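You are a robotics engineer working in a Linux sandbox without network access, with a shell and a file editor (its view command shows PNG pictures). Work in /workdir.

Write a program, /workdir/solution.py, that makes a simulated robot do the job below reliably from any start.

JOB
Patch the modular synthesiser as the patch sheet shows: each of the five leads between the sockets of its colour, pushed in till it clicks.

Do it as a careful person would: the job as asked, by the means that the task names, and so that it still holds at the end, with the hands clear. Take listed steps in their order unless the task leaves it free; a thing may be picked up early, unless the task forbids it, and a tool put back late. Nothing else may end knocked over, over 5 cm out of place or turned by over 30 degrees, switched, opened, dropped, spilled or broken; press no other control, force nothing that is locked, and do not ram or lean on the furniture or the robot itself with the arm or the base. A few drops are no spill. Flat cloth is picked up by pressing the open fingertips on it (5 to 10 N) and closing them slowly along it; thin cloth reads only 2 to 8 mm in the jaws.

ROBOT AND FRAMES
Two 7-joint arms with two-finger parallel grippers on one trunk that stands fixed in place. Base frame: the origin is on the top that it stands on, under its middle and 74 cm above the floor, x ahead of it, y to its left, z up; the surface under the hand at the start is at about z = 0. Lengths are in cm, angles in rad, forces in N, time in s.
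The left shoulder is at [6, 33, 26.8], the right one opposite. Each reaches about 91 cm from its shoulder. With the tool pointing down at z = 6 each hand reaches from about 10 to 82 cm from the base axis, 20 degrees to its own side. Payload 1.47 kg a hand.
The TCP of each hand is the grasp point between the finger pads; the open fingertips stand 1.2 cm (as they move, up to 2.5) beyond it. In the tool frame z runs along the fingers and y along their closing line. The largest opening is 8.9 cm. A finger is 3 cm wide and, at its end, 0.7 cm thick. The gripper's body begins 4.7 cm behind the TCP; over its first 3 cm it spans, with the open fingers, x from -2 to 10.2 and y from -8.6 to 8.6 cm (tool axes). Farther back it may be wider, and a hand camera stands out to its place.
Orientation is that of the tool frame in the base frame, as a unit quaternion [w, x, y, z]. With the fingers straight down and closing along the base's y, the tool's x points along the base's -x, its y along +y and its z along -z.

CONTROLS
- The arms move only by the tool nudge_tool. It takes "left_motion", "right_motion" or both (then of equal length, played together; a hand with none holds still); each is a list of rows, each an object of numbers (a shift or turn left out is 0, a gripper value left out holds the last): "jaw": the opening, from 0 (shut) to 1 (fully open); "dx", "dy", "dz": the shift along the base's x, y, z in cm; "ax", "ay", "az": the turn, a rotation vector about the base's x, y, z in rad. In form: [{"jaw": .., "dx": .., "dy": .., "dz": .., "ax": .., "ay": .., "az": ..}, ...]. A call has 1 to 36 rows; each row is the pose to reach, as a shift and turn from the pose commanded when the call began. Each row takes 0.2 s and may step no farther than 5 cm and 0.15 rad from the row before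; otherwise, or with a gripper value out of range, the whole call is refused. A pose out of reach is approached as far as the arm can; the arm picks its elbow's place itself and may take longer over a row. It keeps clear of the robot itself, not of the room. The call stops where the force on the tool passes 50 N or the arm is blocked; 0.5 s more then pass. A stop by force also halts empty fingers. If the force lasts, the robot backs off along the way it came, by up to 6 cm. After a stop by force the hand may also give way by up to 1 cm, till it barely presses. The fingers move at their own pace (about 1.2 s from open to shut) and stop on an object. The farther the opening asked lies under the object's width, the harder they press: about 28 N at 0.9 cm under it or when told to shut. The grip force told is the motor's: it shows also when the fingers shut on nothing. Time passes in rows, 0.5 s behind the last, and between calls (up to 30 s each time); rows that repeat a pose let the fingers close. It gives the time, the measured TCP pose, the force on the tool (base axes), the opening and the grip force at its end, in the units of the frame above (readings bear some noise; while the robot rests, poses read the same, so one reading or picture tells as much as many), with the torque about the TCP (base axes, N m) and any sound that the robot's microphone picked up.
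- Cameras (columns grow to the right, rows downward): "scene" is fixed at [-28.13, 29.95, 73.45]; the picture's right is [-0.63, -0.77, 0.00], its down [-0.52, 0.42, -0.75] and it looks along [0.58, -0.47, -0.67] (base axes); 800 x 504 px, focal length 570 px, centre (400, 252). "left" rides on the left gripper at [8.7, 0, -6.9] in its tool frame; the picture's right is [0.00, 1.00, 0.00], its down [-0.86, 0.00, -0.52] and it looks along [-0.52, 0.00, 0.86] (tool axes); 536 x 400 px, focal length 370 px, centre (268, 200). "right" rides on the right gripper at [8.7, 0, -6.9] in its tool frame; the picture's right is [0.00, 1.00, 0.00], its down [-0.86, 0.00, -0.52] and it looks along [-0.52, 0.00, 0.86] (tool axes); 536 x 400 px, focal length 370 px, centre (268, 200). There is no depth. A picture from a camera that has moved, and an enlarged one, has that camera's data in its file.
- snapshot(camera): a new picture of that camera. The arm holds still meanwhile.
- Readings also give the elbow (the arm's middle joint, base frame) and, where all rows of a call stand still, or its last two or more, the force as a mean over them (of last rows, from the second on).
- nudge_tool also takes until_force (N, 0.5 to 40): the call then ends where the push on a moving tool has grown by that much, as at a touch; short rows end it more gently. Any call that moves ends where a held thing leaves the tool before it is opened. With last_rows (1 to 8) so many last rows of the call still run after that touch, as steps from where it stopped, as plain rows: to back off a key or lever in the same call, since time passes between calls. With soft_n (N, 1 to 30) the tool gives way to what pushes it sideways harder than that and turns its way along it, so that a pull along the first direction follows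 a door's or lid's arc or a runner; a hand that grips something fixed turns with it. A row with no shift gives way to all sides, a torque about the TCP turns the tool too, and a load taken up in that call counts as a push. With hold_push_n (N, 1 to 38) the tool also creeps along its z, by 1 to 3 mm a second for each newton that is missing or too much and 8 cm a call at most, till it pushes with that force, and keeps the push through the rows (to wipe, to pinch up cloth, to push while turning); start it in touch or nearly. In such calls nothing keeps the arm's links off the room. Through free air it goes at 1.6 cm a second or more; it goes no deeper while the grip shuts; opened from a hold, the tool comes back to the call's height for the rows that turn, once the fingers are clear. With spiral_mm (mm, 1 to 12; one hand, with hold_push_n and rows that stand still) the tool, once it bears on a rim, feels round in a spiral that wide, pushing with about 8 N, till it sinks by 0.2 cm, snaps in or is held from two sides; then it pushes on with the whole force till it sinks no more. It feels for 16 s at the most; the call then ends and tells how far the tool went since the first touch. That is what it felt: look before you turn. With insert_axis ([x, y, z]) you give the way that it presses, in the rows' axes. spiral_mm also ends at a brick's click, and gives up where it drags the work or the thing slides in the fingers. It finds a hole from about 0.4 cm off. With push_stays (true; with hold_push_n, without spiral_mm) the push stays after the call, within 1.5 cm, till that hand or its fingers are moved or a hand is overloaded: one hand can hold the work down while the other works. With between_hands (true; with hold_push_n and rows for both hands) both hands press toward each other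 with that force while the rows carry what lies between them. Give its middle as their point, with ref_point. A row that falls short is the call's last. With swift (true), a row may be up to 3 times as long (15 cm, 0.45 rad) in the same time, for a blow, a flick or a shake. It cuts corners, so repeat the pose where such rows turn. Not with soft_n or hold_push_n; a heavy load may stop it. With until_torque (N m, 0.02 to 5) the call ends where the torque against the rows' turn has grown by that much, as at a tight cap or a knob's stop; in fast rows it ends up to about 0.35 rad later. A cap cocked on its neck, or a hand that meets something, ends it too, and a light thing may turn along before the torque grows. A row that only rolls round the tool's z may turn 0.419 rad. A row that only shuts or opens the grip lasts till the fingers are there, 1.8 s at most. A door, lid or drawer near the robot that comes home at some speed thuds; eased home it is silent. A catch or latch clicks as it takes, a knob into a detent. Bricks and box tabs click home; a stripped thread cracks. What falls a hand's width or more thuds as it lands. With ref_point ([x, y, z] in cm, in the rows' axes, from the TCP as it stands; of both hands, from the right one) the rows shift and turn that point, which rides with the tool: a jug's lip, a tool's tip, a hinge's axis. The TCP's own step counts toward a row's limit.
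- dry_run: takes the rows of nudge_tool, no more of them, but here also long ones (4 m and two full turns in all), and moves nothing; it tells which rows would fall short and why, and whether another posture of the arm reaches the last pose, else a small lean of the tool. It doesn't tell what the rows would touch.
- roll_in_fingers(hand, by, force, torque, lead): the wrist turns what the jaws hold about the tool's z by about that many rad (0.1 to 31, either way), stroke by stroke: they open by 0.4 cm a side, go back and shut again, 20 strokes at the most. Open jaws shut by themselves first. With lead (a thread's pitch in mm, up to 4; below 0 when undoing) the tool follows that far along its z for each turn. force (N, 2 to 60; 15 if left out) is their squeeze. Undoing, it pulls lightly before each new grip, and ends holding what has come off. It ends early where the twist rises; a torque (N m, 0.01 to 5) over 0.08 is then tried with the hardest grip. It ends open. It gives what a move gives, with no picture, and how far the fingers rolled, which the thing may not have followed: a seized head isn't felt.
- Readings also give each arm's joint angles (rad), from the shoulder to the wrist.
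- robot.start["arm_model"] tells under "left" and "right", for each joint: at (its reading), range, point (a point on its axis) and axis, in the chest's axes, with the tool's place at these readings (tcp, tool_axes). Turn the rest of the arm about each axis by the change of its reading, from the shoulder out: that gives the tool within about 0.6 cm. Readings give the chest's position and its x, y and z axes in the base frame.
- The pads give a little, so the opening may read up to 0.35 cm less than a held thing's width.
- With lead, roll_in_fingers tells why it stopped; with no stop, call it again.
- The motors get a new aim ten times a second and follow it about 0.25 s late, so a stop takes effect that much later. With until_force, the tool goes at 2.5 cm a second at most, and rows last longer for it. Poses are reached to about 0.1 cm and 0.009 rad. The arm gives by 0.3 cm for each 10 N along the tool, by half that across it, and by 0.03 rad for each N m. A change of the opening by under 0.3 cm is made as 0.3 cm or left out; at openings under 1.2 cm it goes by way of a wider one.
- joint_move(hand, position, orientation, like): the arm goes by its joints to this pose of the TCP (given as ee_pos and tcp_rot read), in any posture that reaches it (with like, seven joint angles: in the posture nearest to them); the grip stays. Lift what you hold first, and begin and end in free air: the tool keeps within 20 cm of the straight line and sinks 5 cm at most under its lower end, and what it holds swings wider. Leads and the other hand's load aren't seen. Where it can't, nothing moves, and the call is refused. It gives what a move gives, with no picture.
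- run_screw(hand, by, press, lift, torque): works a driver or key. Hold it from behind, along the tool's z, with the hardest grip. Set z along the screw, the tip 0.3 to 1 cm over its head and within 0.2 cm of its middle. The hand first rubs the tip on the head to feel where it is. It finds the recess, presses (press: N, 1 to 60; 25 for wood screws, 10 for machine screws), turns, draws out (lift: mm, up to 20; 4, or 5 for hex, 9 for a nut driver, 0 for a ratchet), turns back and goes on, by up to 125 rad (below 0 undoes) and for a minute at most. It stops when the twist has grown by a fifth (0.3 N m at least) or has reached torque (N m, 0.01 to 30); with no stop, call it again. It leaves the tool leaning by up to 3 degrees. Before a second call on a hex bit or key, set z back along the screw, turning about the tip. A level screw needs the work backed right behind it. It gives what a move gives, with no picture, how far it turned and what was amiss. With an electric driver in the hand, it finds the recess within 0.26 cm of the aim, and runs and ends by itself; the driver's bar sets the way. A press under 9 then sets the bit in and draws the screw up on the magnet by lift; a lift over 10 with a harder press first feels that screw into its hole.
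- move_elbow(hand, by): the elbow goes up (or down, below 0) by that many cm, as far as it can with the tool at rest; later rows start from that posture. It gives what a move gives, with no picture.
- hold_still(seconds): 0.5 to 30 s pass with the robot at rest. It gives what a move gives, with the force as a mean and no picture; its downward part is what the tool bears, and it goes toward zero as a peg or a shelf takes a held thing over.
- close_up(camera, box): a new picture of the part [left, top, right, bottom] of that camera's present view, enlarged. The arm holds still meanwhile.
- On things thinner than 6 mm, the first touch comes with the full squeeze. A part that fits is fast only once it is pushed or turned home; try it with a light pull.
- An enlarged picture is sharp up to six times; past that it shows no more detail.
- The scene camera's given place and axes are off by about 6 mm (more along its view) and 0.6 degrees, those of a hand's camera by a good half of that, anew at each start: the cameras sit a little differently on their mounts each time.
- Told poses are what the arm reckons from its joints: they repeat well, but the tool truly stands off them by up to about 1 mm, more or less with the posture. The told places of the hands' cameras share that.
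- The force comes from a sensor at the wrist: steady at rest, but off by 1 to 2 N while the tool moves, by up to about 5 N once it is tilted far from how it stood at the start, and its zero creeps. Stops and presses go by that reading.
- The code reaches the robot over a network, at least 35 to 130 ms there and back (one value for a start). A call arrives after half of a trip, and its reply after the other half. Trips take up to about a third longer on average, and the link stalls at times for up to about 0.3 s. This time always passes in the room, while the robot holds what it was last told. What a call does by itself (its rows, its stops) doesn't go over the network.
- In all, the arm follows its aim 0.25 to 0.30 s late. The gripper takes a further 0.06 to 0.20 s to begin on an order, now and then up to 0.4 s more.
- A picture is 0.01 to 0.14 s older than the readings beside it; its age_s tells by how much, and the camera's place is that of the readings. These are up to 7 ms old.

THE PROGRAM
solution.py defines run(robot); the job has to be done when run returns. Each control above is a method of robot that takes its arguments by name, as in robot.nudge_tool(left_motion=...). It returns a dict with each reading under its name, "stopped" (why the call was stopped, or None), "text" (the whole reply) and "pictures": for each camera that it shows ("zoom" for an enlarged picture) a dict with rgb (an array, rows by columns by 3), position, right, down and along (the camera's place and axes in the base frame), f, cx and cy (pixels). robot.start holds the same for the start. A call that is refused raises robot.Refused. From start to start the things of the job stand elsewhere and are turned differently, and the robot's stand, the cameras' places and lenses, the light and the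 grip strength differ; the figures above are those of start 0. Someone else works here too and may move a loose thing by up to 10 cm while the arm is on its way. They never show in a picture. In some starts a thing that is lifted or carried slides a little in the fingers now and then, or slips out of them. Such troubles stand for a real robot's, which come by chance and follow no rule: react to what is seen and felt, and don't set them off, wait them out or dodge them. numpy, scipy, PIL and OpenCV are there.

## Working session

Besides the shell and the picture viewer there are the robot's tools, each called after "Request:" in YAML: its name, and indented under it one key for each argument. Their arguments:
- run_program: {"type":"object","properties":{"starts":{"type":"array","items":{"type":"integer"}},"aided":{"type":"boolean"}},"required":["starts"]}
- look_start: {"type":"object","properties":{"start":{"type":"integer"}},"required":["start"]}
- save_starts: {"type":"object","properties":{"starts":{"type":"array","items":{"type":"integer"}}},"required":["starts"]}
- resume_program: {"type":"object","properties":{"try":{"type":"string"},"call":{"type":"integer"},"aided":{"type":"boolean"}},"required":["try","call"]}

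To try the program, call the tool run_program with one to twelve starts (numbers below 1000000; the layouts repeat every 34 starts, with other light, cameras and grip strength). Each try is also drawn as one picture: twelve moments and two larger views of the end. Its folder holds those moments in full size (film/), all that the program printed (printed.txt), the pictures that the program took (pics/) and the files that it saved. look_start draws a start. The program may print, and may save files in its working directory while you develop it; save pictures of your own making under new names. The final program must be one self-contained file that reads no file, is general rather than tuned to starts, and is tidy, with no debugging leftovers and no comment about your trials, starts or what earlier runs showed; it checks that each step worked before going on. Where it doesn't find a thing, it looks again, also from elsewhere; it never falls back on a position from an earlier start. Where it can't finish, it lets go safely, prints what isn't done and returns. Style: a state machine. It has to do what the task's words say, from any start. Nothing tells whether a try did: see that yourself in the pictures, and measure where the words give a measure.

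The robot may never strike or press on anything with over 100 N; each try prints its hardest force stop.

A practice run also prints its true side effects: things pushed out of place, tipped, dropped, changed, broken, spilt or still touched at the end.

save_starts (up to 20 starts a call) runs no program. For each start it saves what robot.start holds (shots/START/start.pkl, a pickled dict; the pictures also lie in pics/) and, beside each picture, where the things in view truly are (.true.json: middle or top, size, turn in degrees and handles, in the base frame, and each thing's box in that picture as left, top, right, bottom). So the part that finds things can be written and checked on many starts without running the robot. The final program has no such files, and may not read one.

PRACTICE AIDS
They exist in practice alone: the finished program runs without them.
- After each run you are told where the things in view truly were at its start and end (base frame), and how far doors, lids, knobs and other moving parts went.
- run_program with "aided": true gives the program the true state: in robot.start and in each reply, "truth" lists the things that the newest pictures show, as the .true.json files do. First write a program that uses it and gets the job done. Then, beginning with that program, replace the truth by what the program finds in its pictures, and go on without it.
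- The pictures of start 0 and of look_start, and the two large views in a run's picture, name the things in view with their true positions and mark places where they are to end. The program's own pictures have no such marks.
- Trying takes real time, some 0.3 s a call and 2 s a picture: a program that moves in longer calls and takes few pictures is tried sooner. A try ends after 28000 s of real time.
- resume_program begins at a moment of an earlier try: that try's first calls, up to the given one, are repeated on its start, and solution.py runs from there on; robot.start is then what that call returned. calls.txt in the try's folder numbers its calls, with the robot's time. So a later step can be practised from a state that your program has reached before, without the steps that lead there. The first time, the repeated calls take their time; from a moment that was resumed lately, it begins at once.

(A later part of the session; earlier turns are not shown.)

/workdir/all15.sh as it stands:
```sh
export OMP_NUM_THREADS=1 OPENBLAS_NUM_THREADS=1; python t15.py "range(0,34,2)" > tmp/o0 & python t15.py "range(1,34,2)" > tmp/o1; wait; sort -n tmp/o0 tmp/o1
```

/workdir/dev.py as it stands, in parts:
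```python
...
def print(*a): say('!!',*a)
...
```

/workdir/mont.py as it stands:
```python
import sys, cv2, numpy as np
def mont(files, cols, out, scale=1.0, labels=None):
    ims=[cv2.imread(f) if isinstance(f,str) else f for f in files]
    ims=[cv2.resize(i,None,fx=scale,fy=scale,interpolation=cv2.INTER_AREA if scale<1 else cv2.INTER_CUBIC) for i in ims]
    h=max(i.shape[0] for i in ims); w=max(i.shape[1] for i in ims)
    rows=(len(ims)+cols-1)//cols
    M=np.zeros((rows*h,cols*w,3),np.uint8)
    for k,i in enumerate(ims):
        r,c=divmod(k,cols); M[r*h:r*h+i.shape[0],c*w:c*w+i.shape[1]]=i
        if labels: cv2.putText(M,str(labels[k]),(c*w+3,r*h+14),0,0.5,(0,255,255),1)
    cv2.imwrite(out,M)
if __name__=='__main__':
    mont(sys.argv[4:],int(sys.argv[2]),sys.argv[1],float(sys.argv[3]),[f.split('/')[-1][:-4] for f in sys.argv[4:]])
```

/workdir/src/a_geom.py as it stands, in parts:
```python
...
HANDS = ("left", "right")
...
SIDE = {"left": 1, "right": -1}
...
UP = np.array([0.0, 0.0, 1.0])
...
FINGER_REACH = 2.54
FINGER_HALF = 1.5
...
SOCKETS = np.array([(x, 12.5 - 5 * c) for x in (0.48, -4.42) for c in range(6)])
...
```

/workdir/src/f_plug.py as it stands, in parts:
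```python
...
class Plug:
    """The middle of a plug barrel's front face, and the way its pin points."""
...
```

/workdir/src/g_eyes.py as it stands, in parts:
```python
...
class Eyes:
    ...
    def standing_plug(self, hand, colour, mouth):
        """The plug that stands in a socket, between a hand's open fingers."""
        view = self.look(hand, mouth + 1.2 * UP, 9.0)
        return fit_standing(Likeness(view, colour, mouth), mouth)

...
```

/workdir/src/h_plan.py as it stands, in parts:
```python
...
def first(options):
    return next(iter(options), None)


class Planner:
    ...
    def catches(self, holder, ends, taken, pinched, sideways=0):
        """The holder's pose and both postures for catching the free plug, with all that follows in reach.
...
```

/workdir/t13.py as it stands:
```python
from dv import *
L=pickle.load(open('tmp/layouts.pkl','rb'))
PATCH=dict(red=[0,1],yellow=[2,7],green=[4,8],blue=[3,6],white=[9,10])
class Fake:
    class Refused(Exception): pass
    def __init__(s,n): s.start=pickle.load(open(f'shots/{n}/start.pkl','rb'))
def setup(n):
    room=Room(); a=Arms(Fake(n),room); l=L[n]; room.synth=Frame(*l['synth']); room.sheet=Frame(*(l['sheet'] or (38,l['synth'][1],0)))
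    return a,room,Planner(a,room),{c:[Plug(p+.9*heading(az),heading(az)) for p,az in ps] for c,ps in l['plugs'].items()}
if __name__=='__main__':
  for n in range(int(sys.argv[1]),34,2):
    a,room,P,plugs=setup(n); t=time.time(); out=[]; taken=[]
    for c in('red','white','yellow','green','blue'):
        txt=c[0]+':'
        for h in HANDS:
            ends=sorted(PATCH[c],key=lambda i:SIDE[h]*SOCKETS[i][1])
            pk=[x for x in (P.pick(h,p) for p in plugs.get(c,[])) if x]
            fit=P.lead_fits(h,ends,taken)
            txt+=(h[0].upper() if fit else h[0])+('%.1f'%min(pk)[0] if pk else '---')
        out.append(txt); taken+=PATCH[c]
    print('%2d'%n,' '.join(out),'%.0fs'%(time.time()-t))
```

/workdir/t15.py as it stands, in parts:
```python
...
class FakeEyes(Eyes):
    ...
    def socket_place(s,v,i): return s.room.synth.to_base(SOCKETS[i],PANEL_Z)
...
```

```bash
cd /workdir; cat t15.py; cat dev.py; nproc
```

```text
from t13 import *
import traceback
class Kin(Fake):
    def __init__(s,n):
        super().__init__(n); s.t=0; s.calls=0; s.mingap=9; s.job=None
    def bind(s,a): s.a=a; s.q=dict(a.q); s.w=dict(a.width)
    def reply(s):
        r=dict(stopped=None,text='heard: snap',time=s.t); s.calls+=1
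        for h in HANDS:
            p,R=s.a.chain[h].forward(s.q[h])[:2]; x,y,z,w=Rotation.from_matrix(R).as_quat()
            r.update({h+'_ee_pos':p,h+'_tcp_rot':[w,x,y,z],h+'_joint angles':s.q[h],h+'_grip_width':s.w[h],h+'_wrist_force':[0,0,0]})
        return r
    def hold_still(s,seconds): s.t+=seconds; return s.reply()
    def joint_move(s,hand,position,orientation,like):
        s.t+=.9+1.12*np.abs(s.q[hand]-like).max(); q=np.array(like); p,R=s.a.chain[hand].forward(q)[:2]
        s.q[hand]=s.a.chain[hand].solve(np.r_[p,angles_of(R)],q+np.random.normal(0,.02,7)*[1,0,1,0,1,0,1]); return s.reply()
    def nudge_tool(s,left_motion=None,right_motion=None,**k):
        M={h:m for h,m in(('left',left_motion),('right',right_motion)) if m}; base={h:s.a.chain[h].forward(s.q[h])[:2] for h in M}
        n=len(list(M.values())[0]); s.t+=.2*n+.6
        for i in range(n):
            for h,m in M.items():
                r=m[i]; g=lambda *ks:np.array([r.get(k,0.) for k in ks]); p,R=base[h]
                q=s.a.chain[h].solve(np.r_[p+g('dx','dy','dz'),angles_of(turn(g('ax','ay','az'))@R)],s.q[h])
                if q is None or s.a.chain[h].slack(q)<0: return s.reply()
                s.q[h]=q
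                if 'jaw' in r: s.w[h]=r['jaw']*OPENING or (.35 if s.job.state is State.PICK else 1.15)
            if k.get('until_force')==3 and s.job.state.name.startswith('INS') and s.job.held.in_base(s.a.pose_of(h,s.q[h],0)).along(1.4)[2]<4.8: return dict(s.reply(),stopped='touch')
            if s.calls: s.mingap=min(s.mingap,s.a.gap(s.q,True,s.w,M))
        return s.reply()
class FakeEyes(Eyes):
    def find_synth(s,h): s.arms.travel(h,camera_pose([24,-7,PANEL_Z],50,0,-22)); s.room.synth=Frame(*s.l['synth'])
    def read_patch(s,h): s.arms.travel(h,camera_pose([42,s.room.synth.origin[1],16],34,180,28)); s.room.sheet=Frame(*(s.l['sheet'] or (38,s.l['synth'][1],0))); return PATCH
    def calibrate(s,h): pass
    def look(s,*a): return None
    def follow_synth(s,*a): return True
    def refine_lying(s,h,c,p,e=()): return p,None
    def plug_in_air(s,h,c,g,poses,d,e=()):
        for p in poses: s.arms.move({h:p})
        return g,[]
    def held_plug(s,h,c,held,e=()): held.score=1; return held,None
    def socket_place(s,v,i): return s.room.synth.to_base(SOCKETS[i],PANEL_Z)
class FakeJob(Job):
    def note(s,v): pass
    def scan(s,h): pass
    def search(s): return State.FINISH
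def sim(n):
    np.random.seed(n)
    r=Kin(n); j=FakeJob(r); r.bind(j.arms); r.job=j; j.eyes=FakeEyes(j.arms,j.room); j.eyes.l=L[n]
    j.lying.update({c:[Plug(p+.9*heading(az),heading(az)) for p,az in ps] for c,ps in L[n]['plugs'].items()}); out=''; t=time.time()
    try:
        for i in range(60):
            if j.state in(State.FINISH,State.VERIFY): break
            if j.state in(State.PICK,State.CLEAR): out+=' %s%s%s%s'%('*' if j.state is State.CLEAR else '',j.colour[0],j.holder[0].upper(),'' if j.target[1]==(0,0) else '%d/%d'%j.target[1])
            j.steps+=1; j.state=getattr(j,j.state.name.lower())()
    except Trouble as e: out+=' !! %s %s @%d'%(j.state.name,e,[f.lineno for f in traceback.extract_tb(e.__traceback__) if 'j_job' in f.filename][-1])
    print('%2d'%n,out,'| %ds %dc gap %.1f cpu %.0f'%(r.t,r.calls,r.mingap,time.time()-t),flush=True); return j
if __name__=='__main__':
    for n in eval(sys.argv[1]): sim(n)

# ---- development wrapper
import pickle,time,traceback,os,re
np.set_printoptions(precision=2,suppress=True,linewidth=170)
import sys,types
_m=sys.modules['solmod']=types.ModuleType('solmod')
for _k,_v in list(globals().items()):
    if isinstance(_v,type) and _v.__module__==Job.__module__ and _k!='Job' or _k=='Job': setattr(_m,_k,_v)
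for _k,_v in list(vars(_m).items()):
    if isinstance(_v,type): _v.__module__='solmod'
RESUME=None
SCENES=True
STOP_AFTER=None
LIMIT=2400
MAXTROUBLE=5
_D=dict(n=0,t=0,truth=[],job=None,pic=0)
_print=print
def say(*a): _print(*a,file=_D['log'],flush=True)
def print(*a): say('!!',*a)
_call=Arms.call
def call(s,control,**k):
    _D['n']+=1
    if time.time()-_D['t0']>LIMIT or _D['n']>900: raise SystemError('watchdog')
    try: r=_call(s,control,**k)
    except Trouble as e: say('   #%d'%_D['n'],e,{a:np.round(b,2).tolist() for a,b in k.items() if a=='like'},{h:s.q[h].round(2).tolist() for h in HANDS}); raise
    _D['t']=r.get('time',_D['t'])
    if r.get('pictures') and 'truth' in r: _D['truth']=r['truth']
    heard=re.findall(r'heard: .*',r['text'])
    if r.get('stopped') or heard or 'hold_push_n' in k:
        h=[h for h in HANDS if h+'_motion' in k]
        say('   #%d'%_D['n'],(r.get('stopped') or '')[:75],heard,[(x,s.pose[x][:3].round(2).tolist(),s.force[x].tolist(),s.width[x]) for x in h],'d%.2f'%_D['job'].depth() if _D['job'].held and _D['job'].state.name[0]=='I' else '')
    _D['last']=r
    return r
Arms.call=call
_look=Eyes.look
def look(s,hand,*a,**k):
    v=_look(s,hand,*a,**k); j=_D['job']; r=_D['last']
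    pickle.dump(dict(pictures=r['pictures'],hand=hand,pose=dict(s.arms.pose),width=dict(s.arms.width),mount=s.mounts[hand],cast=s.casts[hand],truth=r.get('truth'),colour=j.colour,state=j.state.name,synth=s.room.synth and (*s.room.synth.origin[:2],s.room.synth.yaw)),open('v%03d_%s_%s.pkl'%(_D['n'],j.state.name.lower(),j.colour),'wb'))
    return v
Eyes.look=look
def versus(what,colour,p,pose=None):
    if p is None: return say('  ',what,'none')
    T=[t for t in _D['truth'] if t['name']==colour+' mini plug']; q=p if pose is None else p.in_base(pose); txt=''
    if T:
        t=min(T,key=lambda t:np.linalg.norm(t['centre']-q.along(-.9))); e=q.along(-.9)-t['centre']
        txt='err %s tilt %.0f/%d'%(e if pose is None else e@axes_of(pose),np.degrees(np.arccos(-q.axis[2])),t['tilt'])
    say('   #%d %s %.2f'%(_D['n'],what,p.score),p.front,p.axis,txt)
def spy(name,tool=False):
    f=getattr(Eyes,name)
    def g(s,hand,colour,*a,**k):
        r=f(s,hand,colour,*a,**k); versus(name,colour,r[0],s.arms.pose[hand] if tool else None); return r
    setattr(Eyes,name,g)
spy('refine_lying'); _sp=Eyes.standing_plug
def sp(s,hand,colour,mouth):
    r=_sp(s,hand,colour,mouth); versus('standing',colour,r); return r
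Eyes.standing_plug=sp
spy('plug_in_air'); spy('held_plug',True)
def run(robot):
    _D['log']=open('log.txt','w'); t0=_D['t0']=time.time()
    try:
        if RESUME:
            j,_D['n']=pickle.load(open(RESUME,'rb')); j.arms.robot=robot; j.arms._read(robot.start)
        else: j=Job(robot)
        _D['job']=j; steps=0; tr0=j.troubles
        while j.state is not State.DONE and steps!=STOP_AFTER and j.troubles-tr0<=MAXTROUBLE:
            j.arms.robot=None; pickle.dump((j,_D['n']),open('job%03d.pk'%_D['n'],'wb')); j.arms.robot=robot
            was=j.state; say('%s #%d t=%.0f real=%.0f'%(was.name,_D['n'],_D['t'],time.time()-t0),j.colour,j.holder,j.target[1] if was in(State.PICK,State.CLEAR) else '')
            j.step(); steps+=1
            if was in(State.SURVEY,State.SEARCH) and j.room.synth: say('  ',j.room.synth.origin,j.room.synth.yaw,j.piles,{c:[(p.front[:2].round().tolist(),*p.neighbours) for p in l] for c,l in j.lying.items()})
            if SCENES and was not in(State.CHOOSE,State.SURVEY): j.arms.call('snapshot',camera='scene')
        say('END',len(j.seated),j.seated,_D['t'],time.time()-t0); _print('END',len(j.seated),'troubles',j.troubles)
    except Exception: say(traceback.format_exc()[-900:]); _print('EXC')
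2
```

```bash
cd /workdir; cat src/a_geom.py | sed -n 1,130p
```

```text
"""Patch the modular synthesiser as its patch sheet shows.

A plug lies flat but has to go in upright, so both hands work on each lead.
The holder picks one plug up by its pin and lifts it till the other one hangs
free.  The inserter takes the hanging plug and pushes it home, then takes the
held plug over and pushes that one home too.

Lengths are in cm, forces in N and angles in degrees (joint angles in rad).
A pose is [x, y, z, azimuth of the hand's camera, tilt, roll].
"""
import copy
import enum
import itertools
import re

import cv2
import numpy as np
from scipy import ndimage
from scipy.optimize import least_squares
from scipy.spatial.transform import Rotation

HANDS = ("left", "right")
OTHER = {"left": "right", "right": "left"}
SIDE = {"left": 1, "right": -1}
COLOURS = ("red", "yellow", "green", "blue", "white")
UP = np.array([0.0, 0.0, 1.0])

# The gripper.
OPENING = 8.89
FINGER_REACH = 2.54
FINGER_HALF = 1.5

# A plug, measured along its axis from the front face of its barrel.
PIN_LENGTH, PIN_RADIUS = 1.4, 0.175
BARREL_LENGTH, BARREL_RADIUS = 2.2, 0.6
GUARD_LENGTH, CORD_RADIUS = 1.0, 0.2

# The synthesiser, in its own frame (x to the rear, y to the left).
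CASE_HALF = np.array([8.2, 16.0])
PANEL_Z, KNOB_Z = 4.8, 6.4
SOCKETS = np.array([(x, 12.5 - 5 * c) for x in (0.48, -4.42) for c in range(6)])
KNOBS = np.array([(4.4, 12.5 - 5 * c) for c in range(6)])


class Trouble(Exception):
    """A step did not work out."""


# ----------------------------------------------------------------- geometry

def unit(v):
    return np.asarray(v, float) / np.linalg.norm(v)


def heading(azimuth):
    a = np.radians(azimuth)
    return np.array([np.cos(a), np.sin(a), 0.0])


def azimuth_of(v):
    return np.degrees(np.arctan2(v[1], v[0]))


def wrap(angle):
    return (angle + 180.0) % 360.0 - 180.0


def turn(rotvec):
    return cv2.Rodrigues(np.asarray(rotvec, float))[0]


def rotvec_of(matrix):
    return cv2.Rodrigues(np.ascontiguousarray(matrix))[0].ravel()


def axes_of(pose):
    """The tool's axes.  At no tilt it points down; tilt > 0 lowers the camera."""
    azimuth, tilt, roll = np.radians(pose[3:])
    return (turn([0, 0, azimuth - np.pi]) @ turn([0, -tilt, 0]) @ turn([roll, 0, 0])
            * [-1, 1, -1])


def angles_of(axes, near=0.0):
    yaw, pitch, roll = Rotation.from_matrix(axes * [-1, 1, -1]).as_euler("ZYX", degrees=True)
    return np.array([near + wrap(yaw + 180 - near), -pitch, roll])


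def pose_at(point, azimuth, tilt=0.0, roll=0.0, ref=(0, 0, 0)):
    """The pose that puts the tool's point `ref` at `point`."""
    pose = np.r_[point, azimuth, tilt, roll].astype(float)
    pose[:3] -= axes_of(pose) @ ref
    return pose


def shifted(pose, shift):
    return pose + np.r_[shift, 0, 0, 0]


def to_base(pose, local):
    return pose[:3] + np.asarray(local) @ axes_of(pose).T


def to_tool(pose, point):
    return (np.asarray(point) - pose[:3]) @ axes_of(pose)


class Frame:
    """The place and turn of a thing that stands on the table."""

    def __init__(self, x, y, yaw):
        self.origin, self.yaw = np.array([x, y, 0.0]), yaw
        self.axes = turn([0, 0, np.radians(yaw)])

    def to_base(self, xy, z=0.0):
        return self.origin + np.asarray(xy) @ self.axes[:, :2].T + z * UP

    def to_local(self, points):
        return (np.asarray(points) - self.origin) @ self.axes


# --------------------------------------------------------------- kinematics

# Balls that cover an arm when it stands straight up: the number of joints
# that carry the ball, its place from the shoulder, and its radius.
ARM_BALLS = np.array([
    (0, 0, 0, -24, 5.2), (0, 0, 0, -19, 5.0), (0, 0, 0, -14, 5.0), (0, 0, 0, -9, 5.2),
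    (1, 0, -2, -2, 6.2), (2, 0, 6.5, 0, 5.8), (2, 0, 6, 7, 5.8), (2, 0, 2, 11, 6.0),
    (2, 0, 0, 17, 5.5), (3, 1, 0, 23, 6.0),
    (3, 5.2, 4, 29.3, 5.5), (3, 5.2, -4, 29.3, 5.5), (4, 1, 0, 35, 6.5), (4, -2.5, 0, 42, 5.2),
    (5, -2.5, 0, 49, 4.8), (5, -2.5, 0, 56, 5.8),
```

```bash
cd /workdir; cat src/b_motion.py; cat t40.py; cat t13.py | head -40
```

```text
# ------------------------------------------------------------------- motion

SHEET_HALF, SHEET_DEPTH, SHEET_HEIGHT = 21.0, 10.6, 29.5
SHEET_LEAN = np.radians(15.0)
NO_CORD = np.zeros((0, 3))
MAST = np.array([(0, 0, 2, 4.6), (0, 0, 6, 4.0)]
                + [(x, 0, 9.3, 3.0) for x in (5.2, 2, -2, -7)]
                + [(-0.27 * h, 0, 10 + h, 3.0) for h in range(4, 56, 5)]
                + [(-12, 0, 74, 9.0)])


def box_distance(points, low, high):
    beyond = np.maximum(np.asarray(low) - points, points - np.asarray(high))
    return np.linalg.norm(np.maximum(beyond, 0), axis=-1) + np.minimum(beyond.max(-1), 0)


def ball_distance(a, a_radii, b, b_radii):
    return (np.linalg.norm(a[:, None] - b[None], axis=-1) - a_radii[:, None] - b_radii).min()


class Room:
    """What the arms have to keep clear of."""

    def __init__(self):
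        self.synth = None
        self.sheet = None
        self.cord_height = 0.0
        self.cord = NO_CORD

    def hides(self, eye, point):
        """Whether something that stands on the table is in the way of a look at a point."""
        points = point + np.linspace(0, 1, 60)[:, None] ** 2 * (eye - point)
        shoulders = np.array([(6, 33), (6, -33), (0, 0)])
        radii = np.where(points[:, 2:] < 3, [7.6, 7.6, 5.2], [5.5, 5.5, 3.5])
        hidden = (np.linalg.norm(points[:, None, :2] - shoulders, axis=-1) < radii).any(1)
        hidden &= points[:, 2] < 25
        hidden |= box_distance(self.synth.to_local(points), np.r_[-CASE_HALF, 0], np.r_[CASE_HALF, 5.1]) < 0
        if self.sheet is not None:
            hidden |= self.sheet_distance(points) <= 0
        return hidden.any()

    def sheet_distance(self, points):
        """The distance from the sheet and from the wall behind it."""
        if self.sheet is None:
            return np.minimum(box_distance(points, (35, -45, 0), (60, 35, 30)), 44 - points[:, 0])
        x, y, z = self.sheet.to_local(points).T
        face = z * np.sin(SHEET_LEAN) - x * np.cos(SHEET_LEAN)
        outside = np.maximum(np.c_[face, np.abs(y) - SHEET_HALF, z - SHEET_HEIGHT], 0)
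        behind, aside, _ = (points - self.sheet.origin).T
        return np.minimum(np.linalg.norm(outside, axis=1), SHEET_DEPTH - 0.5 - 0.04 * np.abs(aside) - behind)

    def clearance(self, balls, working):
        """The least gap of one arm.  A working hand may come near its work."""
        points, radii = balls[MOVING], RADII[MOVING]
        gap = ball_distance(points, radii, MAST[:, :3], MAST[:, 3])
        gap = min(gap, (self.sheet_distance(points) - radii).min())
        if len(self.cord) and not working:
            gap = min(gap, ball_distance(points, radii, self.cord, 1.5))
        low = points[:, 2] - radii - (0.0 if working else 6.0)
        gap = min(gap, low[:-6].min() if working else low.min())
        if self.synth is not None:
            local = self.synth.to_local(points)
            top = PANEL_Z - 0.4 if working else max(KNOB_Z, self.cord_height)
            case = box_distance(local, np.r_[-CASE_HALF, 0], np.r_[CASE_HALF, top])
            knobs = box_distance(local, (3.6, -13.4, 0), (5.2, 13.4, KNOB_Z))
            gap = min(gap, (np.minimum(case, knobs) - radii).min())
        return gap


class Arms:
    """Both arms: readings, checked straight moves and routes through free air."""

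    def __init__(self, robot, room):
        self.robot, self.room = robot, room
        chest = np.array(robot.start["chest position"])
        self.chain = {h: Chain(robot.start["arm_model"][h], chest) for h in HANDS}
        self.pose = {h: np.array([0, 0, 0, 180.0, 0, 0]) for h in HANDS}
        self.q, self.width, self.force = {}, {}, {}
        self.random = np.random.default_rng(0)
        self.sounds = set()
        self.refused = {h: [] for h in HANDS}
        self._read(robot.start)
        self.home = {h: self.chain[h].posture(np.array([25, 50 * SIDE[h], 40, 45 * SIDE[h], 0, 0]), 0)
                     for h in HANDS}

    def _read(self, reply):
        for hand in HANDS:
            w, x, y, z = reply[hand + "_tcp_rot"]
            axes = Rotation.from_quat([x, y, z, w]).as_matrix()
            self.pose[hand] = np.r_[reply[hand + "_ee_pos"], angles_of(axes, self.pose[hand][3])]
            self.q[hand] = np.array(reply[hand + "_joint angles"], float)
            self.width[hand] = reply[hand + "_grip_width"]
            self.force[hand] = np.array(reply[hand + "_wrist_force"], float)

    def call(self, control, **arguments):
        try:
            reply = getattr(self.robot, control)(**arguments)
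        except self.robot.Refused as refusal:
            raise Trouble(f"{control} was refused: {refusal}")
        if "left_ee_pos" in reply:
            self._read(reply)
        self.sounds.update(re.findall(r"\w+", " ".join(re.findall(r"heard:(.*)", reply["text"]))))
        return reply

    # Foreseeing moves.

    def gap(self, q, working=False, openings=None, moving=HANDS):
        """The least gap of the moving arms to the room, themselves and the other arm."""
        openings = {**self.width, **(openings or {})}
        balls = {h: self.chain[h].balls(q[h], openings[h]) for h in q}
        gaps = []
        for hand, b in balls.items():
            if hand in moving:
                gaps.append(self.room.clearance(b, working))
                gaps.append(ball_distance(b[FOREHAND], RADII[FOREHAND], b[TRUNK], RADII[TRUNK]) - 1.2)
        if len(balls) == 2:
            keep = slice(0, -8) if working else slice(None)
            left, right = balls["left"], balls["right"]
            gaps.append(ball_distance(left[keep], RADII[keep], right, RADII))
            gaps.append(ball_distance(left, RADII, right[keep], RADII[keep]))
            gaps.append(ball_distance(left[ARM], RADII[ARM], right[ARM], RADII[ARM]) - 1.5)
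            for a, b in ((left, right), (right, left)):  # the robot keeps this much from its upper arms
                gaps.append(ball_distance(a[FOREHAND], RADII[FOREHAND], b[TRUNK], RADII[TRUNK]) - 5.6)
        return min(gaps)

    def shuns(self, hand, q):
        """Whether a posture lies near one to which the arm has refused to go."""
        return any(np.abs(q - posture).max() < 0.15 for posture in self.refused[hand])

    def trace(self, steps, q, openings=None, margin=0.1):
        """The joint angles after straight moves near the work, or None where they would not do."""
        q = dict(q)
        for goals in steps:
            starts = {h: self.pose_of(h, q[h], goals[h][3]) for h in goals}
            least = min(margin, self.gap(q, True, openings, goals) - 0.1)
            slack = {h: min(0.03, self.chain[h].slack(q[h]) - 0.01) for h in goals}
            count = max(row_count(starts[h], goals[h], 4.0, 10.0) for h in goals)
            for i in range(1, count + 1):
                for hand in goals:
                    before = q[hand]
                    q[hand] = self.chain[hand].solve(starts[hand] + (goals[hand] - starts[hand]) * i / count, before)
                    if q[hand] is None or self.chain[hand].slack(q[hand]) < slack[hand] \
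                            or np.abs(q[hand] - before).max() > 0.7:
                        return None
                if self.gap(q, True, openings, goals) < least:
                    return None
        return q

    def pose_of(self, hand, q, near):
        tcp, axes = self.chain[hand].forward(q)[:2]
        return np.r_[tcp, angles_of(axes, near)]

    def can_follow(self, hand, poses):
        """Whether a hand can go straight through some poses from where it is."""
        return self.trace([{hand: pose} for pose in poses], self.q) is not None

    def stances(self, hand, pose, others, then=(), jaw=None):
        """Postures for a pose from which the moves `then` are possible too, with those they end in."""
        openings = {hand: jaw or self.width[hand]}
        for swivel in (0, 0.7, -0.7):
            q = {**others, hand: self.chain[hand].posture(pose, swivel)}
            if q[hand] is not None and self.gap(q, True, openings, [hand]) > 1.0 and not self.shuns(hand, q[hand]):
                last = self.trace([{hand: p} for p in then], q, openings, 0.25)
                if last:
                    yield q[hand], last[hand]

    def swings(self, hand, start, goal, margin, floor):
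        """Whether one arm can go from one posture straight to another through free air."""
        count = int(np.ceil((np.abs(goal - start) * (16, 16, 12, 12, 7, 7, 3)).max())) + 1
        shares = np.arange(1, count + 1) / count
        for share in np.r_[shares[2::3], shares[::3], shares[1::3]]:
            q = start + (goal - start) * share
            if self.shuns(hand, q) or self.chain[hand].forward(q)[0][2] < floor \
                    or self.gap({**self.q, hand: q}, moving=[hand]) < margin:
                return False
        return True

    def route(self, hand, goal, floor=0.0):
        """Postures that lead an arm to a posture with its tool above `floor`, or None."""
        start = self.q[hand]
        margin = min([1.5] + [self.gap({**self.q, hand: q}, moving=[hand]) - 0.4 for q in (start, goal)])
        if self.swings(hand, start, goal, margin, floor):
            return [goal]
        trees = [[start]], [[goal]]
        for attempt in range(90):
            share = self.random.uniform(-0.1, 1.1, 7) if attempt > 1 else np.full(7, attempt)
            via = start + (goal - start) * share
            via[1:6] = (-0.8, 0, 2.0, 0, 1.85) + self.random.normal(0, min(0.3, 0.03 * attempt), 5)
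            if attempt % 3 == 2:
                via[0] += self.random.normal(0, 0.6)
            if self.chain[hand].slack(via) < 0.1 or self.gap({**self.q, hand: via}, moving=[hand]) < 1.5:
                continue
            ways = []
            for tree in trees:
                near = sorted(tree, key=lambda way: np.abs(way[-1] - via)[:6].sum() + len(way))[:3]
                ways.append(next((w + [via] for w in near if self.swings(hand, w[-1], via, margin, floor)), None))
                if ways[-1]:
                    tree.append(ways[-1])
            if all(ways):
                return ways[0][1:] + ways[1][-2::-1]
        return None

    # Moving.

    def travel(self, hand, goal, then=(), jaw=None, floor=0.0):
        """Bring a hand through free air to a pose from which the moves `then` are possible.

        Tells whether there was a way.
        """
        return any(self.swing(hand, q, floor) for q, _ in self.stances(hand, goal, self.q, then, jaw))

    def swing(self, hand, goal, floor=0.0):
        """Bring an arm through free air to a posture.  Tells whether there was a way."""
        for _ in range(3):
            way = None if self.shuns(hand, goal) else self.route(hand, goal, floor)
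            if way is None or all(self.swing_straight(hand, via) for via in way):
                return way is not None
        return False

    def swing_straight(self, hand, goal):
        """Turn the joints to a posture.  Tells whether the arm agreed to."""
        start = self.q[hand]
        count = int(np.ceil(np.abs(goal - start)[:6].max() / 1.0))
        for i in range(1, count + 1):
            q = start + (goal - start) * i / count
            tcp, axes = self.chain[hand].forward(q)[:2]
            x, y, z, w = Rotation.from_matrix(axes).as_quat()
            try:
                reply = self.call("joint_move", hand=hand, position=tcp.tolist(),
                                  orientation=[w, x, y, z], like=q.tolist())
            except Trouble:
                self.refused[hand] += [p for p in (q, (q + self.q[hand]) / 2)
                                       if min(np.abs(p - safe).max() for safe in (self.q[hand], self.home[hand])) > 0.2]
                return False
            if reply["stopped"]:
                raise Trouble(reply["stopped"])
        return True

    def move(self, goals, jaw=None, step=4.0, rest=0, attempts=2, **options):
        """Move in a straight line.  Tells whether a touch that was felt for ended it."""
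        goals = {h: np.r_[g[:3], self.pose[h][3] + wrap(g[3] - self.pose[h][3]), g[4:]]
                 for h, g in goals.items()}
        starts = {h: self.pose[h].copy() for h in goals}
        count = max(row_count(starts[h], goals[h], step, 7.5) for h in goals)
        shares = list(np.arange(1, count + 1) / count) + [1.0] * rest
        for first in range(0, len(shares), 36):
            part = shares[first:first + 36]
            motion = {h + "_motion": self.rows(h, [starts[h] + (goals[h] - starts[h]) * s
                                                   for s in part], jaw) for h in goals}
            reply = self.call("nudge_tool", **motion, **options)
            if reply["stopped"]:
                if "until_force" in options and "left the tool" not in reply["stopped"]:
                    return True
                raise Trouble(reply["stopped"])
        for hand, goal in goals.items():
            if attempts and (np.linalg.norm(self.pose[hand][:3] - goal[:3]) > 0.5
                             or np.abs(wrap(self.pose[hand][3:] - goal[3:])).max() > 3):
                if attempts == 1:
                    raise Trouble(f"the {hand} hand fell short")
                return self.move(goals, jaw, step, rest, attempts - 1, **options)
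        return False

    def rows(self, hand, poses, jaw=None):
        here = self.pose[hand]
        back = axes_of(here).T
        rows = []
        for pose in poses:
            values = np.r_[pose[:3] - here[:3], rotvec_of(axes_of(pose) @ back)]
            rows.append(dict(zip(("dx", "dy", "dz", "ax", "ay", "az"), map(float, values))))
            if jaw is not None:
                rows[-1]["jaw"] = float(jaw / OPENING)
        return rows

    def grip(self, hand, opening):
        """Set the fingers and tell how far apart they came to rest."""
        self.call("nudge_tool", **{hand + "_motion": [{"jaw": float(opening / OPENING)}] * 3})
        return self.width[hand]

    def feel_for_hole(self, hand):
        """Press down gently and feel round till the tool sinks."""
        self.call("nudge_tool", **{hand + "_motion": [{}] * 5}, hold_push_n=10, spiral_mm=4, insert_axis=[0, 0, -1])

    def at_home(self, hand):
        return np.abs(self.q[hand] - self.home[hand]).max() < 0.12

    def go_home(self, hand):
        if not self.at_home(hand) and not self.swing(hand, self.home[hand]):
            raise Trouble(f"the {hand} hand has no way back")

    def leave(self, hand, poses):
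        """Go through poses that lead away from the work, as far as the arm gets."""
        for pose in poses:
            here = self.pose[hand]
            reachable = (here + (pose - here) * share for share in (1, 0.7, 0.4, 0.2))
            goal = next((p for p in reachable if self.can_follow(hand, [p])), None)
            if goal is not None:
                self.move({hand: goal}, step=1.5, attempts=0)


def row_count(start, goal, step, angle):
    change = goal - start
    spin = np.hypot(change[3], change[4]) + abs(change[5])
    return max(1, int(np.ceil(max(np.linalg.norm(change[:3]) / step, spin / angle))))
from t31 import *
j=job('runs/025_start0/job%03d.pk'%min(int(f[-6:-3]) for f in glob.glob('runs/025_start0/job*.pk') if int(f[-6:-3])>213)); A=j.arms; h=j.holder
print(j.state,h,j.holders,A.pose[h],A.q[h],j.target[0].front,j.target[0].axis,j.target[1],j.room.synth.origin)
held=j.target[0].in_tool(A.pose[h]); here=A.pose[h]
n=0
for spin,laid in j.plan.places(held.in_base(here),j.holders,[]):
    down = pose_at(laid.front, here[3] + spin, *here[4:], ref=held.front)
    st=[shifted(here,3*UP),shifted(down,3*UP),down,shifted(down,12*UP)]
    n+=1
    if n<8: print(spin,laid.front,[A.can_follow(h,st[:k]) for k in (1,2,3,4)])
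print(n,A.gap(A.q,True),A.chain[h].slack(A.q[h]))
from dv import *
L=pickle.load(open('tmp/layouts.pkl','rb'))
PATCH=dict(red=[0,1],yellow=[2,7],green=[4,8],blue=[3,6],white=[9,10])
class Fake:
    class Refused(Exception): pass
    def __init__(s,n): s.start=pickle.load(open(f'shots/{n}/start.pkl','rb'))
def setup(n):
    room=Room(); a=Arms(Fake(n),room); l=L[n]; room.synth=Frame(*l['synth']); room.sheet=Frame(*(l['sheet'] or (38,l['synth'][1],0)))
    return a,room,Planner(a,room),{c:[Plug(p+.9*heading(az),heading(az)) for p,az in ps] for c,ps in l['plugs'].items()}
if __name__=='__main__':
  for n in range(int(sys.argv[1]),34,2):
    a,room,P,plugs=setup(n); t=time.time(); out=[]; taken=[]
    for c in('red','white','yellow','green','blue'):
        txt=c[0]+':'
        for h in HANDS:
            ends=sorted(PATCH[c],key=lambda i:SIDE[h]*SOCKETS[i][1])
            pk=[x for x in (P.pick(h,p) for p in plugs.get(c,[])) if x]
            fit=P.lead_fits(h,ends,taken)
            txt+=(h[0].upper() if fit else h[0])+('%.1f'%min(pk)[0] if pk else '---')
        out.append(txt); taken+=PATCH[c]
    print('%2d'%n,' '.join(out),'%.0fs'%(time.time()-t))
```

```bash
cd /workdir; python - <<'E'
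s=open('t15.py').read()
s=s.replace("    def socket_place(","    def standing_plug(s,h,c,m): return Plug(m,-UP)\n    def socket_place(")
open('t15.py','w').write(s)
E
cat dv.py; time timeout 560 bash all15.sh 2>&1 | cut -c1-200
```

```text
import pickle,sys,time,glob,os,json
for _f in sorted(glob.glob('/workdir/src/[a-z]_*.py')): exec(compile(open(_f).read(),_f,'exec'))
from mont import mont
np.set_printoptions(precision=2,suppress=True,linewidth=170)
def load(f,mount=np.zeros(6)):
    d=pickle.load(open(f,'rb')); p=list(d['pictures'].values())[0]
    v=View(p,d.get('hand'),d.get('mount',mount),d.get('cast')); v.d=d; v.file=f; return v
def bgr(v): return np.clip(v.rgb if hasattr(v,'rgb') else v,0,255).astype(np.uint8)[...,::-1].copy()
def pt(p,k=1): return tuple(int(round(x*k)) for x in p)
def draw(im,v,p,c=(255,0,255),k=1):
    px,_=outline_pixels(v,p.front[None],p.axis[None])
    for q in px[0]: cv2.circle(im,pt(q+.5-.5/k,k),1 if k>1 else 0,c,-1)
    return im
def crop(v,p,size=3.2,out=200,extra=()):
    c=v.project(p.along(-.9)); r=size*v.scale(p.front); k=out/(2*r)
    M=np.array([[k,0,out/2-k*c[0]],[0,k,out/2-k*c[1]]]); im=cv2.warpAffine(bgr(v),M,(out,out),flags=cv2.INTER_CUBIC)
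    for pl,col in ((p,(255,0,255)),)+tuple((e,(255,255,0)) for e in extra):
        px,_=outline_pixels(v,pl.front[None],pl.axis[None])
        for q in px[0]: cv2.circle(im,pt(M@np.r_[q,1]),1,col,-1)
    return im
def truth_plugs(v,c=None):
    return [t for t in v.d['truth'] if t['name']==(c or v.d['colour'])+' mini plug']
def logline(D,n,what):
    import re
    for l in open(D+'/log.txt'):
        m=re.match(r'\s+#(\d+) %s (\S+) \[(.*?)\] \[(.*?)\]'%what,l)
        if m and int(m.group(1))==n: return Plug([float(x) for x in m.group(3).split()],[float(x) for x in m.group(4).split()],float(m.group(2)))
 0  rR wL yR9/0 *gR0/-25 gR bL | 607s 315c gap -2.4 cpu 9
 1  *rR0/-25 rR wL yL gR *bL0/-25 bL | 617s 322c gap -0.9 cpu 6
 2  rR *wL0/-25 wL *yL0/-25 yR gR0/-8 *bL0/-25 bL | 674s 352c gap -0.9 cpu 9
 3  *rR0/-25 !! CLEAR there is no place to lay the plug down @232 | 43s 24c gap 1.4 cpu 5
 4  rR *wL0/-25 wL *yL0/-38 !! CLEAR there is no place to lay the plug down @232 | 288s 153c gap -0.9 cpu 7
 5  *rR0/-25 rR *wL0/-25 wL yL *gR0/-38 gR bL | 643s 335c gap -0.9 cpu 8
 6  rR wL yL *gR0/-25 gR bR | 604s 317c gap -0.9 cpu 8
 7  rR *wL0/-25 wL yL *gR !! CLEAR there is no place to lay the plug down @232 | 403s 209c gap -0.9 cpu 8
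 8  *rR180/25 rR wL yL *gR0/-25 gR bL0/-8 | 629s 332c gap -0.9 cpu 8
 9  rR wL yL *bL0/-25 bL | 492s 254c gap -0.9 cpu 5
10  *rR180/25 rR wL yR *gR0/-25 gR bR | 628s 331c gap -0.9 cpu 8
11  rR wL yL *gR0/-38 gR *bL0/-25 bL | 619s 322c gap -0.9 cpu 6
12  rR wL yL *gR0/-38 gR *bL0/-25 bL | 631s 331c gap -0.9 cpu 13
13  *rR0/-25 rR *wL0/-25 wL yR *gR0/-25 gR *bL0/25 bL | 676s 357c gap -0.9 cpu 12
14  *rR rR *wL0/-25 wL gR bL | 509s 263c gap -0.9 cpu 11
15  *rR0/-25 rR *wL0/-25 wL yL *gR0/-25 gR *bL0/-25 bL9/0 | 669s 348c gap -0.9 cpu 9
16  rR16/-8 *wL0/-25 wL *yL0/-38 !! CLEAR there is no place to lay the plug down @232 | 284s 150c gap -0.9 cpu 8
17  rR *wL0/-25 wL yL *gR0/-25 gR *bL0/-25 bL | 650s 335c gap -0.9 cpu 11
18  rR0/-8 wL yL gR0/-8 *bL0/-38 bL | 599s 311c gap -0.9 cpu 7
19  rR wL *yL0/-25 !! CLEAR there is no place to lay the plug down @232 | 267s 137c gap -0.9 cpu 9
20  wL yL gR *bL bL | 504s 261c gap -1.6 cpu 5
21  rR wL yL gR *bL0/-38 bL | 599s 310c gap -0.9 cpu 6
22  rR *wL0/-38 wL yL *gR0/-25 gR bR | 634s 328c gap -0.9 cpu 7
23  *rR0/-38 rR wL yL *gR0/-38 gR *bL0/-25 bL | 646s 336c gap -0.9 cpu 9
24  rR *wL0/-38 wL *yR yL *gR0/25 !! CLEAR there is no place to lay the plug down @232 | 422s 224c gap -0.9 cpu 9
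25  *rR0/-25 rR wL yL *gR0/-38 !! CLEAR there is no place to lay the plug down @232 | 389s 204c gap -0.9 cpu 8
26  rR *wL0/-38 wL yL *gR0/-25 gR bL | 613s 323c gap -0.9 cpu 12
27  rR wL yL *gR0/-38 gR *bL0/-25 bL | 624s 328c gap -0.9 cpu 8
28  rR *wL0/-25 wL yL *gR0/-25 gR bL | 625s 323c gap -0.9 cpu 11
29  *rR0/-25 rR *wL0/-38 wL *yL0/-25 yL gR0/-8 bL0/-8 | 639s 336c gap -0.9 cpu 10
30  *rR0/-25 rR wL yL gR !! CHOOSE the blue lead is out of reach @155 | 495s 256c gap -0.9 cpu 5
31  *rR0/-25 rR wL0/-8 yL gR *bL0/-38 bL | 613s 320c gap -0.9 cpu 8
32  *rR0/-38 rR wL0/-8 yL gR *bL0/-38 bL | 618s 322c gap -0.9 cpu 10
33  rR wL0/-8 yL bL | 474s 245c gap -0.9 cpu 7
real	2m27.097s
user	4m39.976s
sys	0m0.132s
```

```bash
cd /workdir; cat > t41.py <<'E'
from t13 import *
pinched = Plug((-FINGER_HALF - 0.15, 0, FINGER_REACH - 0.5), (1, 0, 0))
for n in eval(sys.argv[1]):
    a,room,P,plugs=setup(n); a.q=dict(a.home); t=time.time(); out=[]; taken={}
    for c in('red','white','yellow','green','blue'):
        txt=c[0]+':'
        for h in HANDS:
            ends=sorted(PATCH[c],key=lambda i:SIDE[h]*SOCKETS[i][1])
            txt+=h[0].upper() if first(P.catches(h,ends,taken,pinched)) else '-'
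        out.append(txt); taken.update({i:c for i in PATCH[c]})
    print('%2d'%n,' '.join(out),np.round(L[n]['synth'],1),np.round(L[n]['sheet'],1) if L[n]['sheet'] else None,'%.0fs'%(time.time()-t),flush=True)
E
export OMP_NUM_THREADS=1 OPENBLAS_NUM_THREADS=1; python t41.py "range(0,34,2)" > tmp/o0 & python t41.py "range(1,34,2)" > tmp/o1; wait; sort -n tmp/o0 tmp/o1; sed -n 130,222p src/a_geom.py
```

```text
 0 r:LR w:L- y:L- g:L- b:LR [ 25.  -21.2   9. ] [ 38.8 -20.    1. ] 2s
 1 r:LR w:LR y:LR g:LR b:LR [26.2 -6.5  1. ] [ 38.5 -13.7   1. ] 1s
 2 r:LR w:LR y:LR g:LR b:LR [22.7  1.3  4. ] [34.  -0.5  0. ] 1s
 3 r:LR w:LR y:LR g:LR b:-R [20.5  4.2 -4. ] [33.9  2.2  1. ] 5s
 4 r:LR w:LR y:LR g:LR b:LR [23.3 -0.7 -4. ] [37.2 -1.  -1. ] 1s
 5 r:LR w:LR y:LR g:LR b:LR [23.8 -2.2 -7. ] [38.7 -3.7 -1. ] 1s
 6 r:LR w:L- y:LR g:LR b:LR [ 25.5 -11.2  -7. ] [ 38.1 -11.    0. ] 1s
 7 r:LR w:L- y:L- g:L- b:LR [ 24.8 -22.5   1. ] [ 38.1 -21.    0. ] 2s
 8 r:LR w:L- y:LR g:LR b:LR [17.7 -6.   4. ] [34.2 -8.7  0. ] 1s
 9 r:LR w:L- y:LR g:LR b:LR [ 23.8  -9.5 -13. ] [ 38.1 -11.    0. ] 1s
10 r:LR w:L- y:LR g:LR b:LR [ 25.5 -12.   -3. ] [ 39.  -12.2  -1. ] 1s
11 r:LR w:LR y:LR g:LR b:LR [26.8 -9.3  4. ] [ 37.6 -11.1   0. ] 1s
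12 r:-R w:LR y:LR g:LR b:LR [ 24.8  10.5 -10. ] [38.1  9.   0. ] 8s
13 r:LR w:LR y:LR g:-R b:LR [22.3 -3.8 -6. ] [33.6 -3.8  0. ] 2s
14 r:LR w:L- y:LR g:LR b:LR [ 25.2 -10.7   8. ] [ 38.1 -11.    0. ] 1s
15 r:LR w:LR y:LR g:LR b:LR [25.2 -2.8  0. ] [38.3 -5.7  1. ] 1s
16 r:LR w:LR y:LR g:LR b:LR [23.3 -1.  16. ] [38.1 -1.   0. ] 1s
17 r:LR w:L- y:LR g:L- b:LR [ 23.3 -14.3   3. ] [ 38.2 -10.5   2. ] 1s
18 r:LR w:LR y:LR g:LR b:LR [24.3 -6.8  2. ] [39.  -4.2  1. ] 1s
19 r:LR w:LR y:-R g:LR b:-R [23.3 10.2 -7. ] [38.2  7.8  3. ] 9s
20 r:LR w:L- y:L- g:L- b:LR [ 25.2 -20.2   4. ] None 1s
21 r:LR w:L- y:LR g:LR b:LR [ 24.  -10.3  -7. ] [38.7 -9.7 -2. ] 1s
22 r:LR w:L- y:LR g:LR b:LR [ 23.  -10.8   2. ] [38.8 -8.8  1. ] 1s
23 r:LR w:LR y:LR g:LR b:LR [25.  -2.3 -6. ] [38.2 -4.3  1. ] 1s
24 r:LR w:L- y:L- g:L- b:L- [ 24.3 -24.5   3. ] None 1s
25 r:LR w:LR y:LR g:LR b:LR [21.7 -2.2  8. ] [38.3 -0.1 -1. ] 1s
26 r:LR w:L- y:LR g:L- b:LR [ 23.3 -12.5   6. ] [ 38.7 -12.9  -1. ] 1s
27 r:LR w:LR y:LR g:LR b:LR [ 23.   8. -19.] [38.1  9.   0. ] 1s
28 r:LR w:L- y:LR g:LR b:LR [ 25.7 -11.   -6. ] [ 38.5 -11.4  -1. ] 3s
29 r:LR w:LR y:LR g:LR b:LR [24.3 -0.  -8. ] [39.   1.5  1. ] 1s
30 r:LR w:LR y:LR g:LR b:LR [26.  4.  8.] [39.2  2.7  0. ] 1s
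31 r:LR w:L- y:LR g:LR b:LR [ 24.2 -10.3  -8. ] [ 38.6 -10.5   2. ] 1s
32 r:LR w:L- y:LR g:LR b:LR [25.8 -8.7 -7. ] None 4s
33 r:LR w:L- y:L- g:L- b:L- [ 25.8 -23.2   7. ] [ 38.2 -21.6  -1. ] 4s
    (5, -2.5, 0, 49, 4.8), (5, -2.5, 0, 56, 5.8),
    (5, -2.5, 2.5, 63.6, 4.8), (5, -2.5, -2.5, 63.6, 4.8),
    (6, -10.1, 0, 64, 5.0), (6, -10.1, 0, 69.5, 4.6)])
# Balls that cover the hand: place in the tool frame, radius, share of the opening.
HAND_BALLS = np.array([
    (0, 0, -14, 4.3, 0), (0, 0, -10, 4.0, 0), (0, 2.6, -7, 2.4, 0), (0, -2.6, -7, 2.4, 0),
    (-3.8, 0, -10.2, 2.2, 0), (6.2, 0, -10.2, 1.4, 0), (9.0, 0, -7.3, 2.3, 0),
    (0, 3.4, -4, 1.6, 0.36), (0, -3.4, -4, 1.6, -0.36),
    (0, 0.9, -1.2, 1.6, 0.5), (0, -0.9, -1.2, 1.6, -0.5),
    (0.8, 0.3, 1.6, 0.75, 0.5), (0.8, -0.3, 1.6, 0.75, -0.5),
    (-0.8, 0.3, 1.6, 0.75, 0.5), (-0.8, -0.3, 1.6, 0.75, -0.5)])
RADII = np.r_[ARM_BALLS[:, 4], HAND_BALLS[:, 3]]
ARM = slice(0, len(ARM_BALLS))
TRUNK = slice(0, 10)
MOVING = slice(10, None)
FOREHAND = slice(len(ARM_BALLS) - 4, None)
FINGERS = slice(len(RADII) - 6, None)


class Chain:
    """The kinematics of one arm, solved the way its controller does."""

    def __init__(self, model, chest):
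        self.low, self.high = np.array(model["range"]).T
        self.low[3] = 0.55  # the elbow stays bent
        self._set(np.array(model["point"]) + chest, np.array(model["axis"]),
                  np.array(model["tcp"]) + chest, np.array(model["tool_axes"]).T)
        tcp, axes, points, joint_axes, _, _ = self.forward(-np.array(model["at"]))
        self._set(points, joint_axes, tcp, axes)
        self.shoulder = points[0]

    def _set(self, points, joint_axes, tcp, axes):
        self.points, self.tcp, self.axes = points, tcp, axes
        self.joint_axes = joint_axes / np.linalg.norm(joint_axes, axis=1)[:, None]
        self.cross = np.array([np.cross(np.eye(3), a) for a in self.joint_axes])
        self.cross2 = self.cross @ self.cross

    def forward(self, q):
        steps = (np.eye(3) + np.sin(q)[:, None, None] * self.cross
                 + (1 - np.cos(q))[:, None, None] * self.cross2)
        turns, shifts = np.empty((8, 3, 3)), np.zeros((8, 3))
        turns[0] = np.eye(3)
        points = np.empty((7, 3))
        for i in range(7):
            points[i] = turns[i] @ self.points[i] + shifts[i]
            turns[i + 1] = turns[i] @ steps[i]
            shifts[i + 1] = points[i] - turns[i + 1] @ self.points[i]
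        joint_axes = np.einsum("nij,nj->ni", turns[:7], self.joint_axes)
        return (turns[7] @ self.tcp + shifts[7], turns[7] @ self.axes,
                points, joint_axes, turns, shifts)

    def solve(self, pose, q, free=np.ones(7), rounds=25):
        """The joint angles near q that reach the pose, or None.  Limits are not heeded."""
        goal = axes_of(pose)
        for _ in range(rounds):
            tcp, axes, points, a, _, _ = self.forward(q)
            error = np.r_[(pose[:3] - tcp) / 30, rotvec_of(goal @ axes.T)]
            if np.abs(error).max() < 2e-3:
                return q
            lever = (tcp - points) / 30
            jacobian = free * np.vstack([(a[:, [1, 2, 0]] * lever[:, [2, 0, 1]]
                                          - a[:, [2, 0, 1]] * lever[:, [1, 2, 0]]).T, a.T])
            step = jacobian.T @ np.linalg.solve(jacobian @ jacobian.T + 1e-4 * np.eye(6), error)
            q = q + step * min(1, 0.5 / np.abs(step).max())
        return None

    def posture(self, pose, swivel):
        """The posture for a pose with the elbow up and the third joint at `swivel`, or None."""
        wrist = to_base(pose, (0, 0, -22)) - self.shoulder
        stretch = np.clip(np.linalg.norm(wrist) / 66, 0.15, 0.95)
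        bend = np.pi - 2 * np.arcsin(stretch)
        lean = np.arctan2(np.hypot(*wrist[:2]), wrist[2]) - bend / 2
        outward = np.arctan2(wrist[1], wrist[0]) * self.joint_axes[0, 2]
        q = np.array([outward - swivel, lean, swivel, bend, 0, np.pi - lean - bend, 0])
        _, axes, _, joint_axes, _, _ = self.forward(q)
        along, x, goal = joint_axes[6], axes[:, 0], axes_of(pose)[:, 0]
        q[6] = np.arctan2(np.cross(x, goal) @ along, x @ goal)
        q = self.solve(pose, q, np.arange(7) != 2)
        if q is None:
            return None
        q[::2] = (q[::2] + np.pi) % (2 * np.pi) - np.pi
        return q if self.slack(q) > 0.1 else None

    def slack(self, q):
        """How far the nearest joint is from its limit."""
        return min((q - self.low).min(), (self.high - q).min())

    def balls(self, q, opening):
        tcp, axes, _, _, turns, shifts = self.forward(q)
        link = ARM_BALLS[:, 0].astype(int)
        arm = np.einsum("nij,nj->ni", turns[link], ARM_BALLS[:, 1:4] + self.shoulder) + shifts[link]
        hand = HAND_BALLS[:, :3] + np.outer(HAND_BALLS[:, 4], [0, opening, 0])
        return np.vstack([arm, tcp + hand @ axes.T])
```

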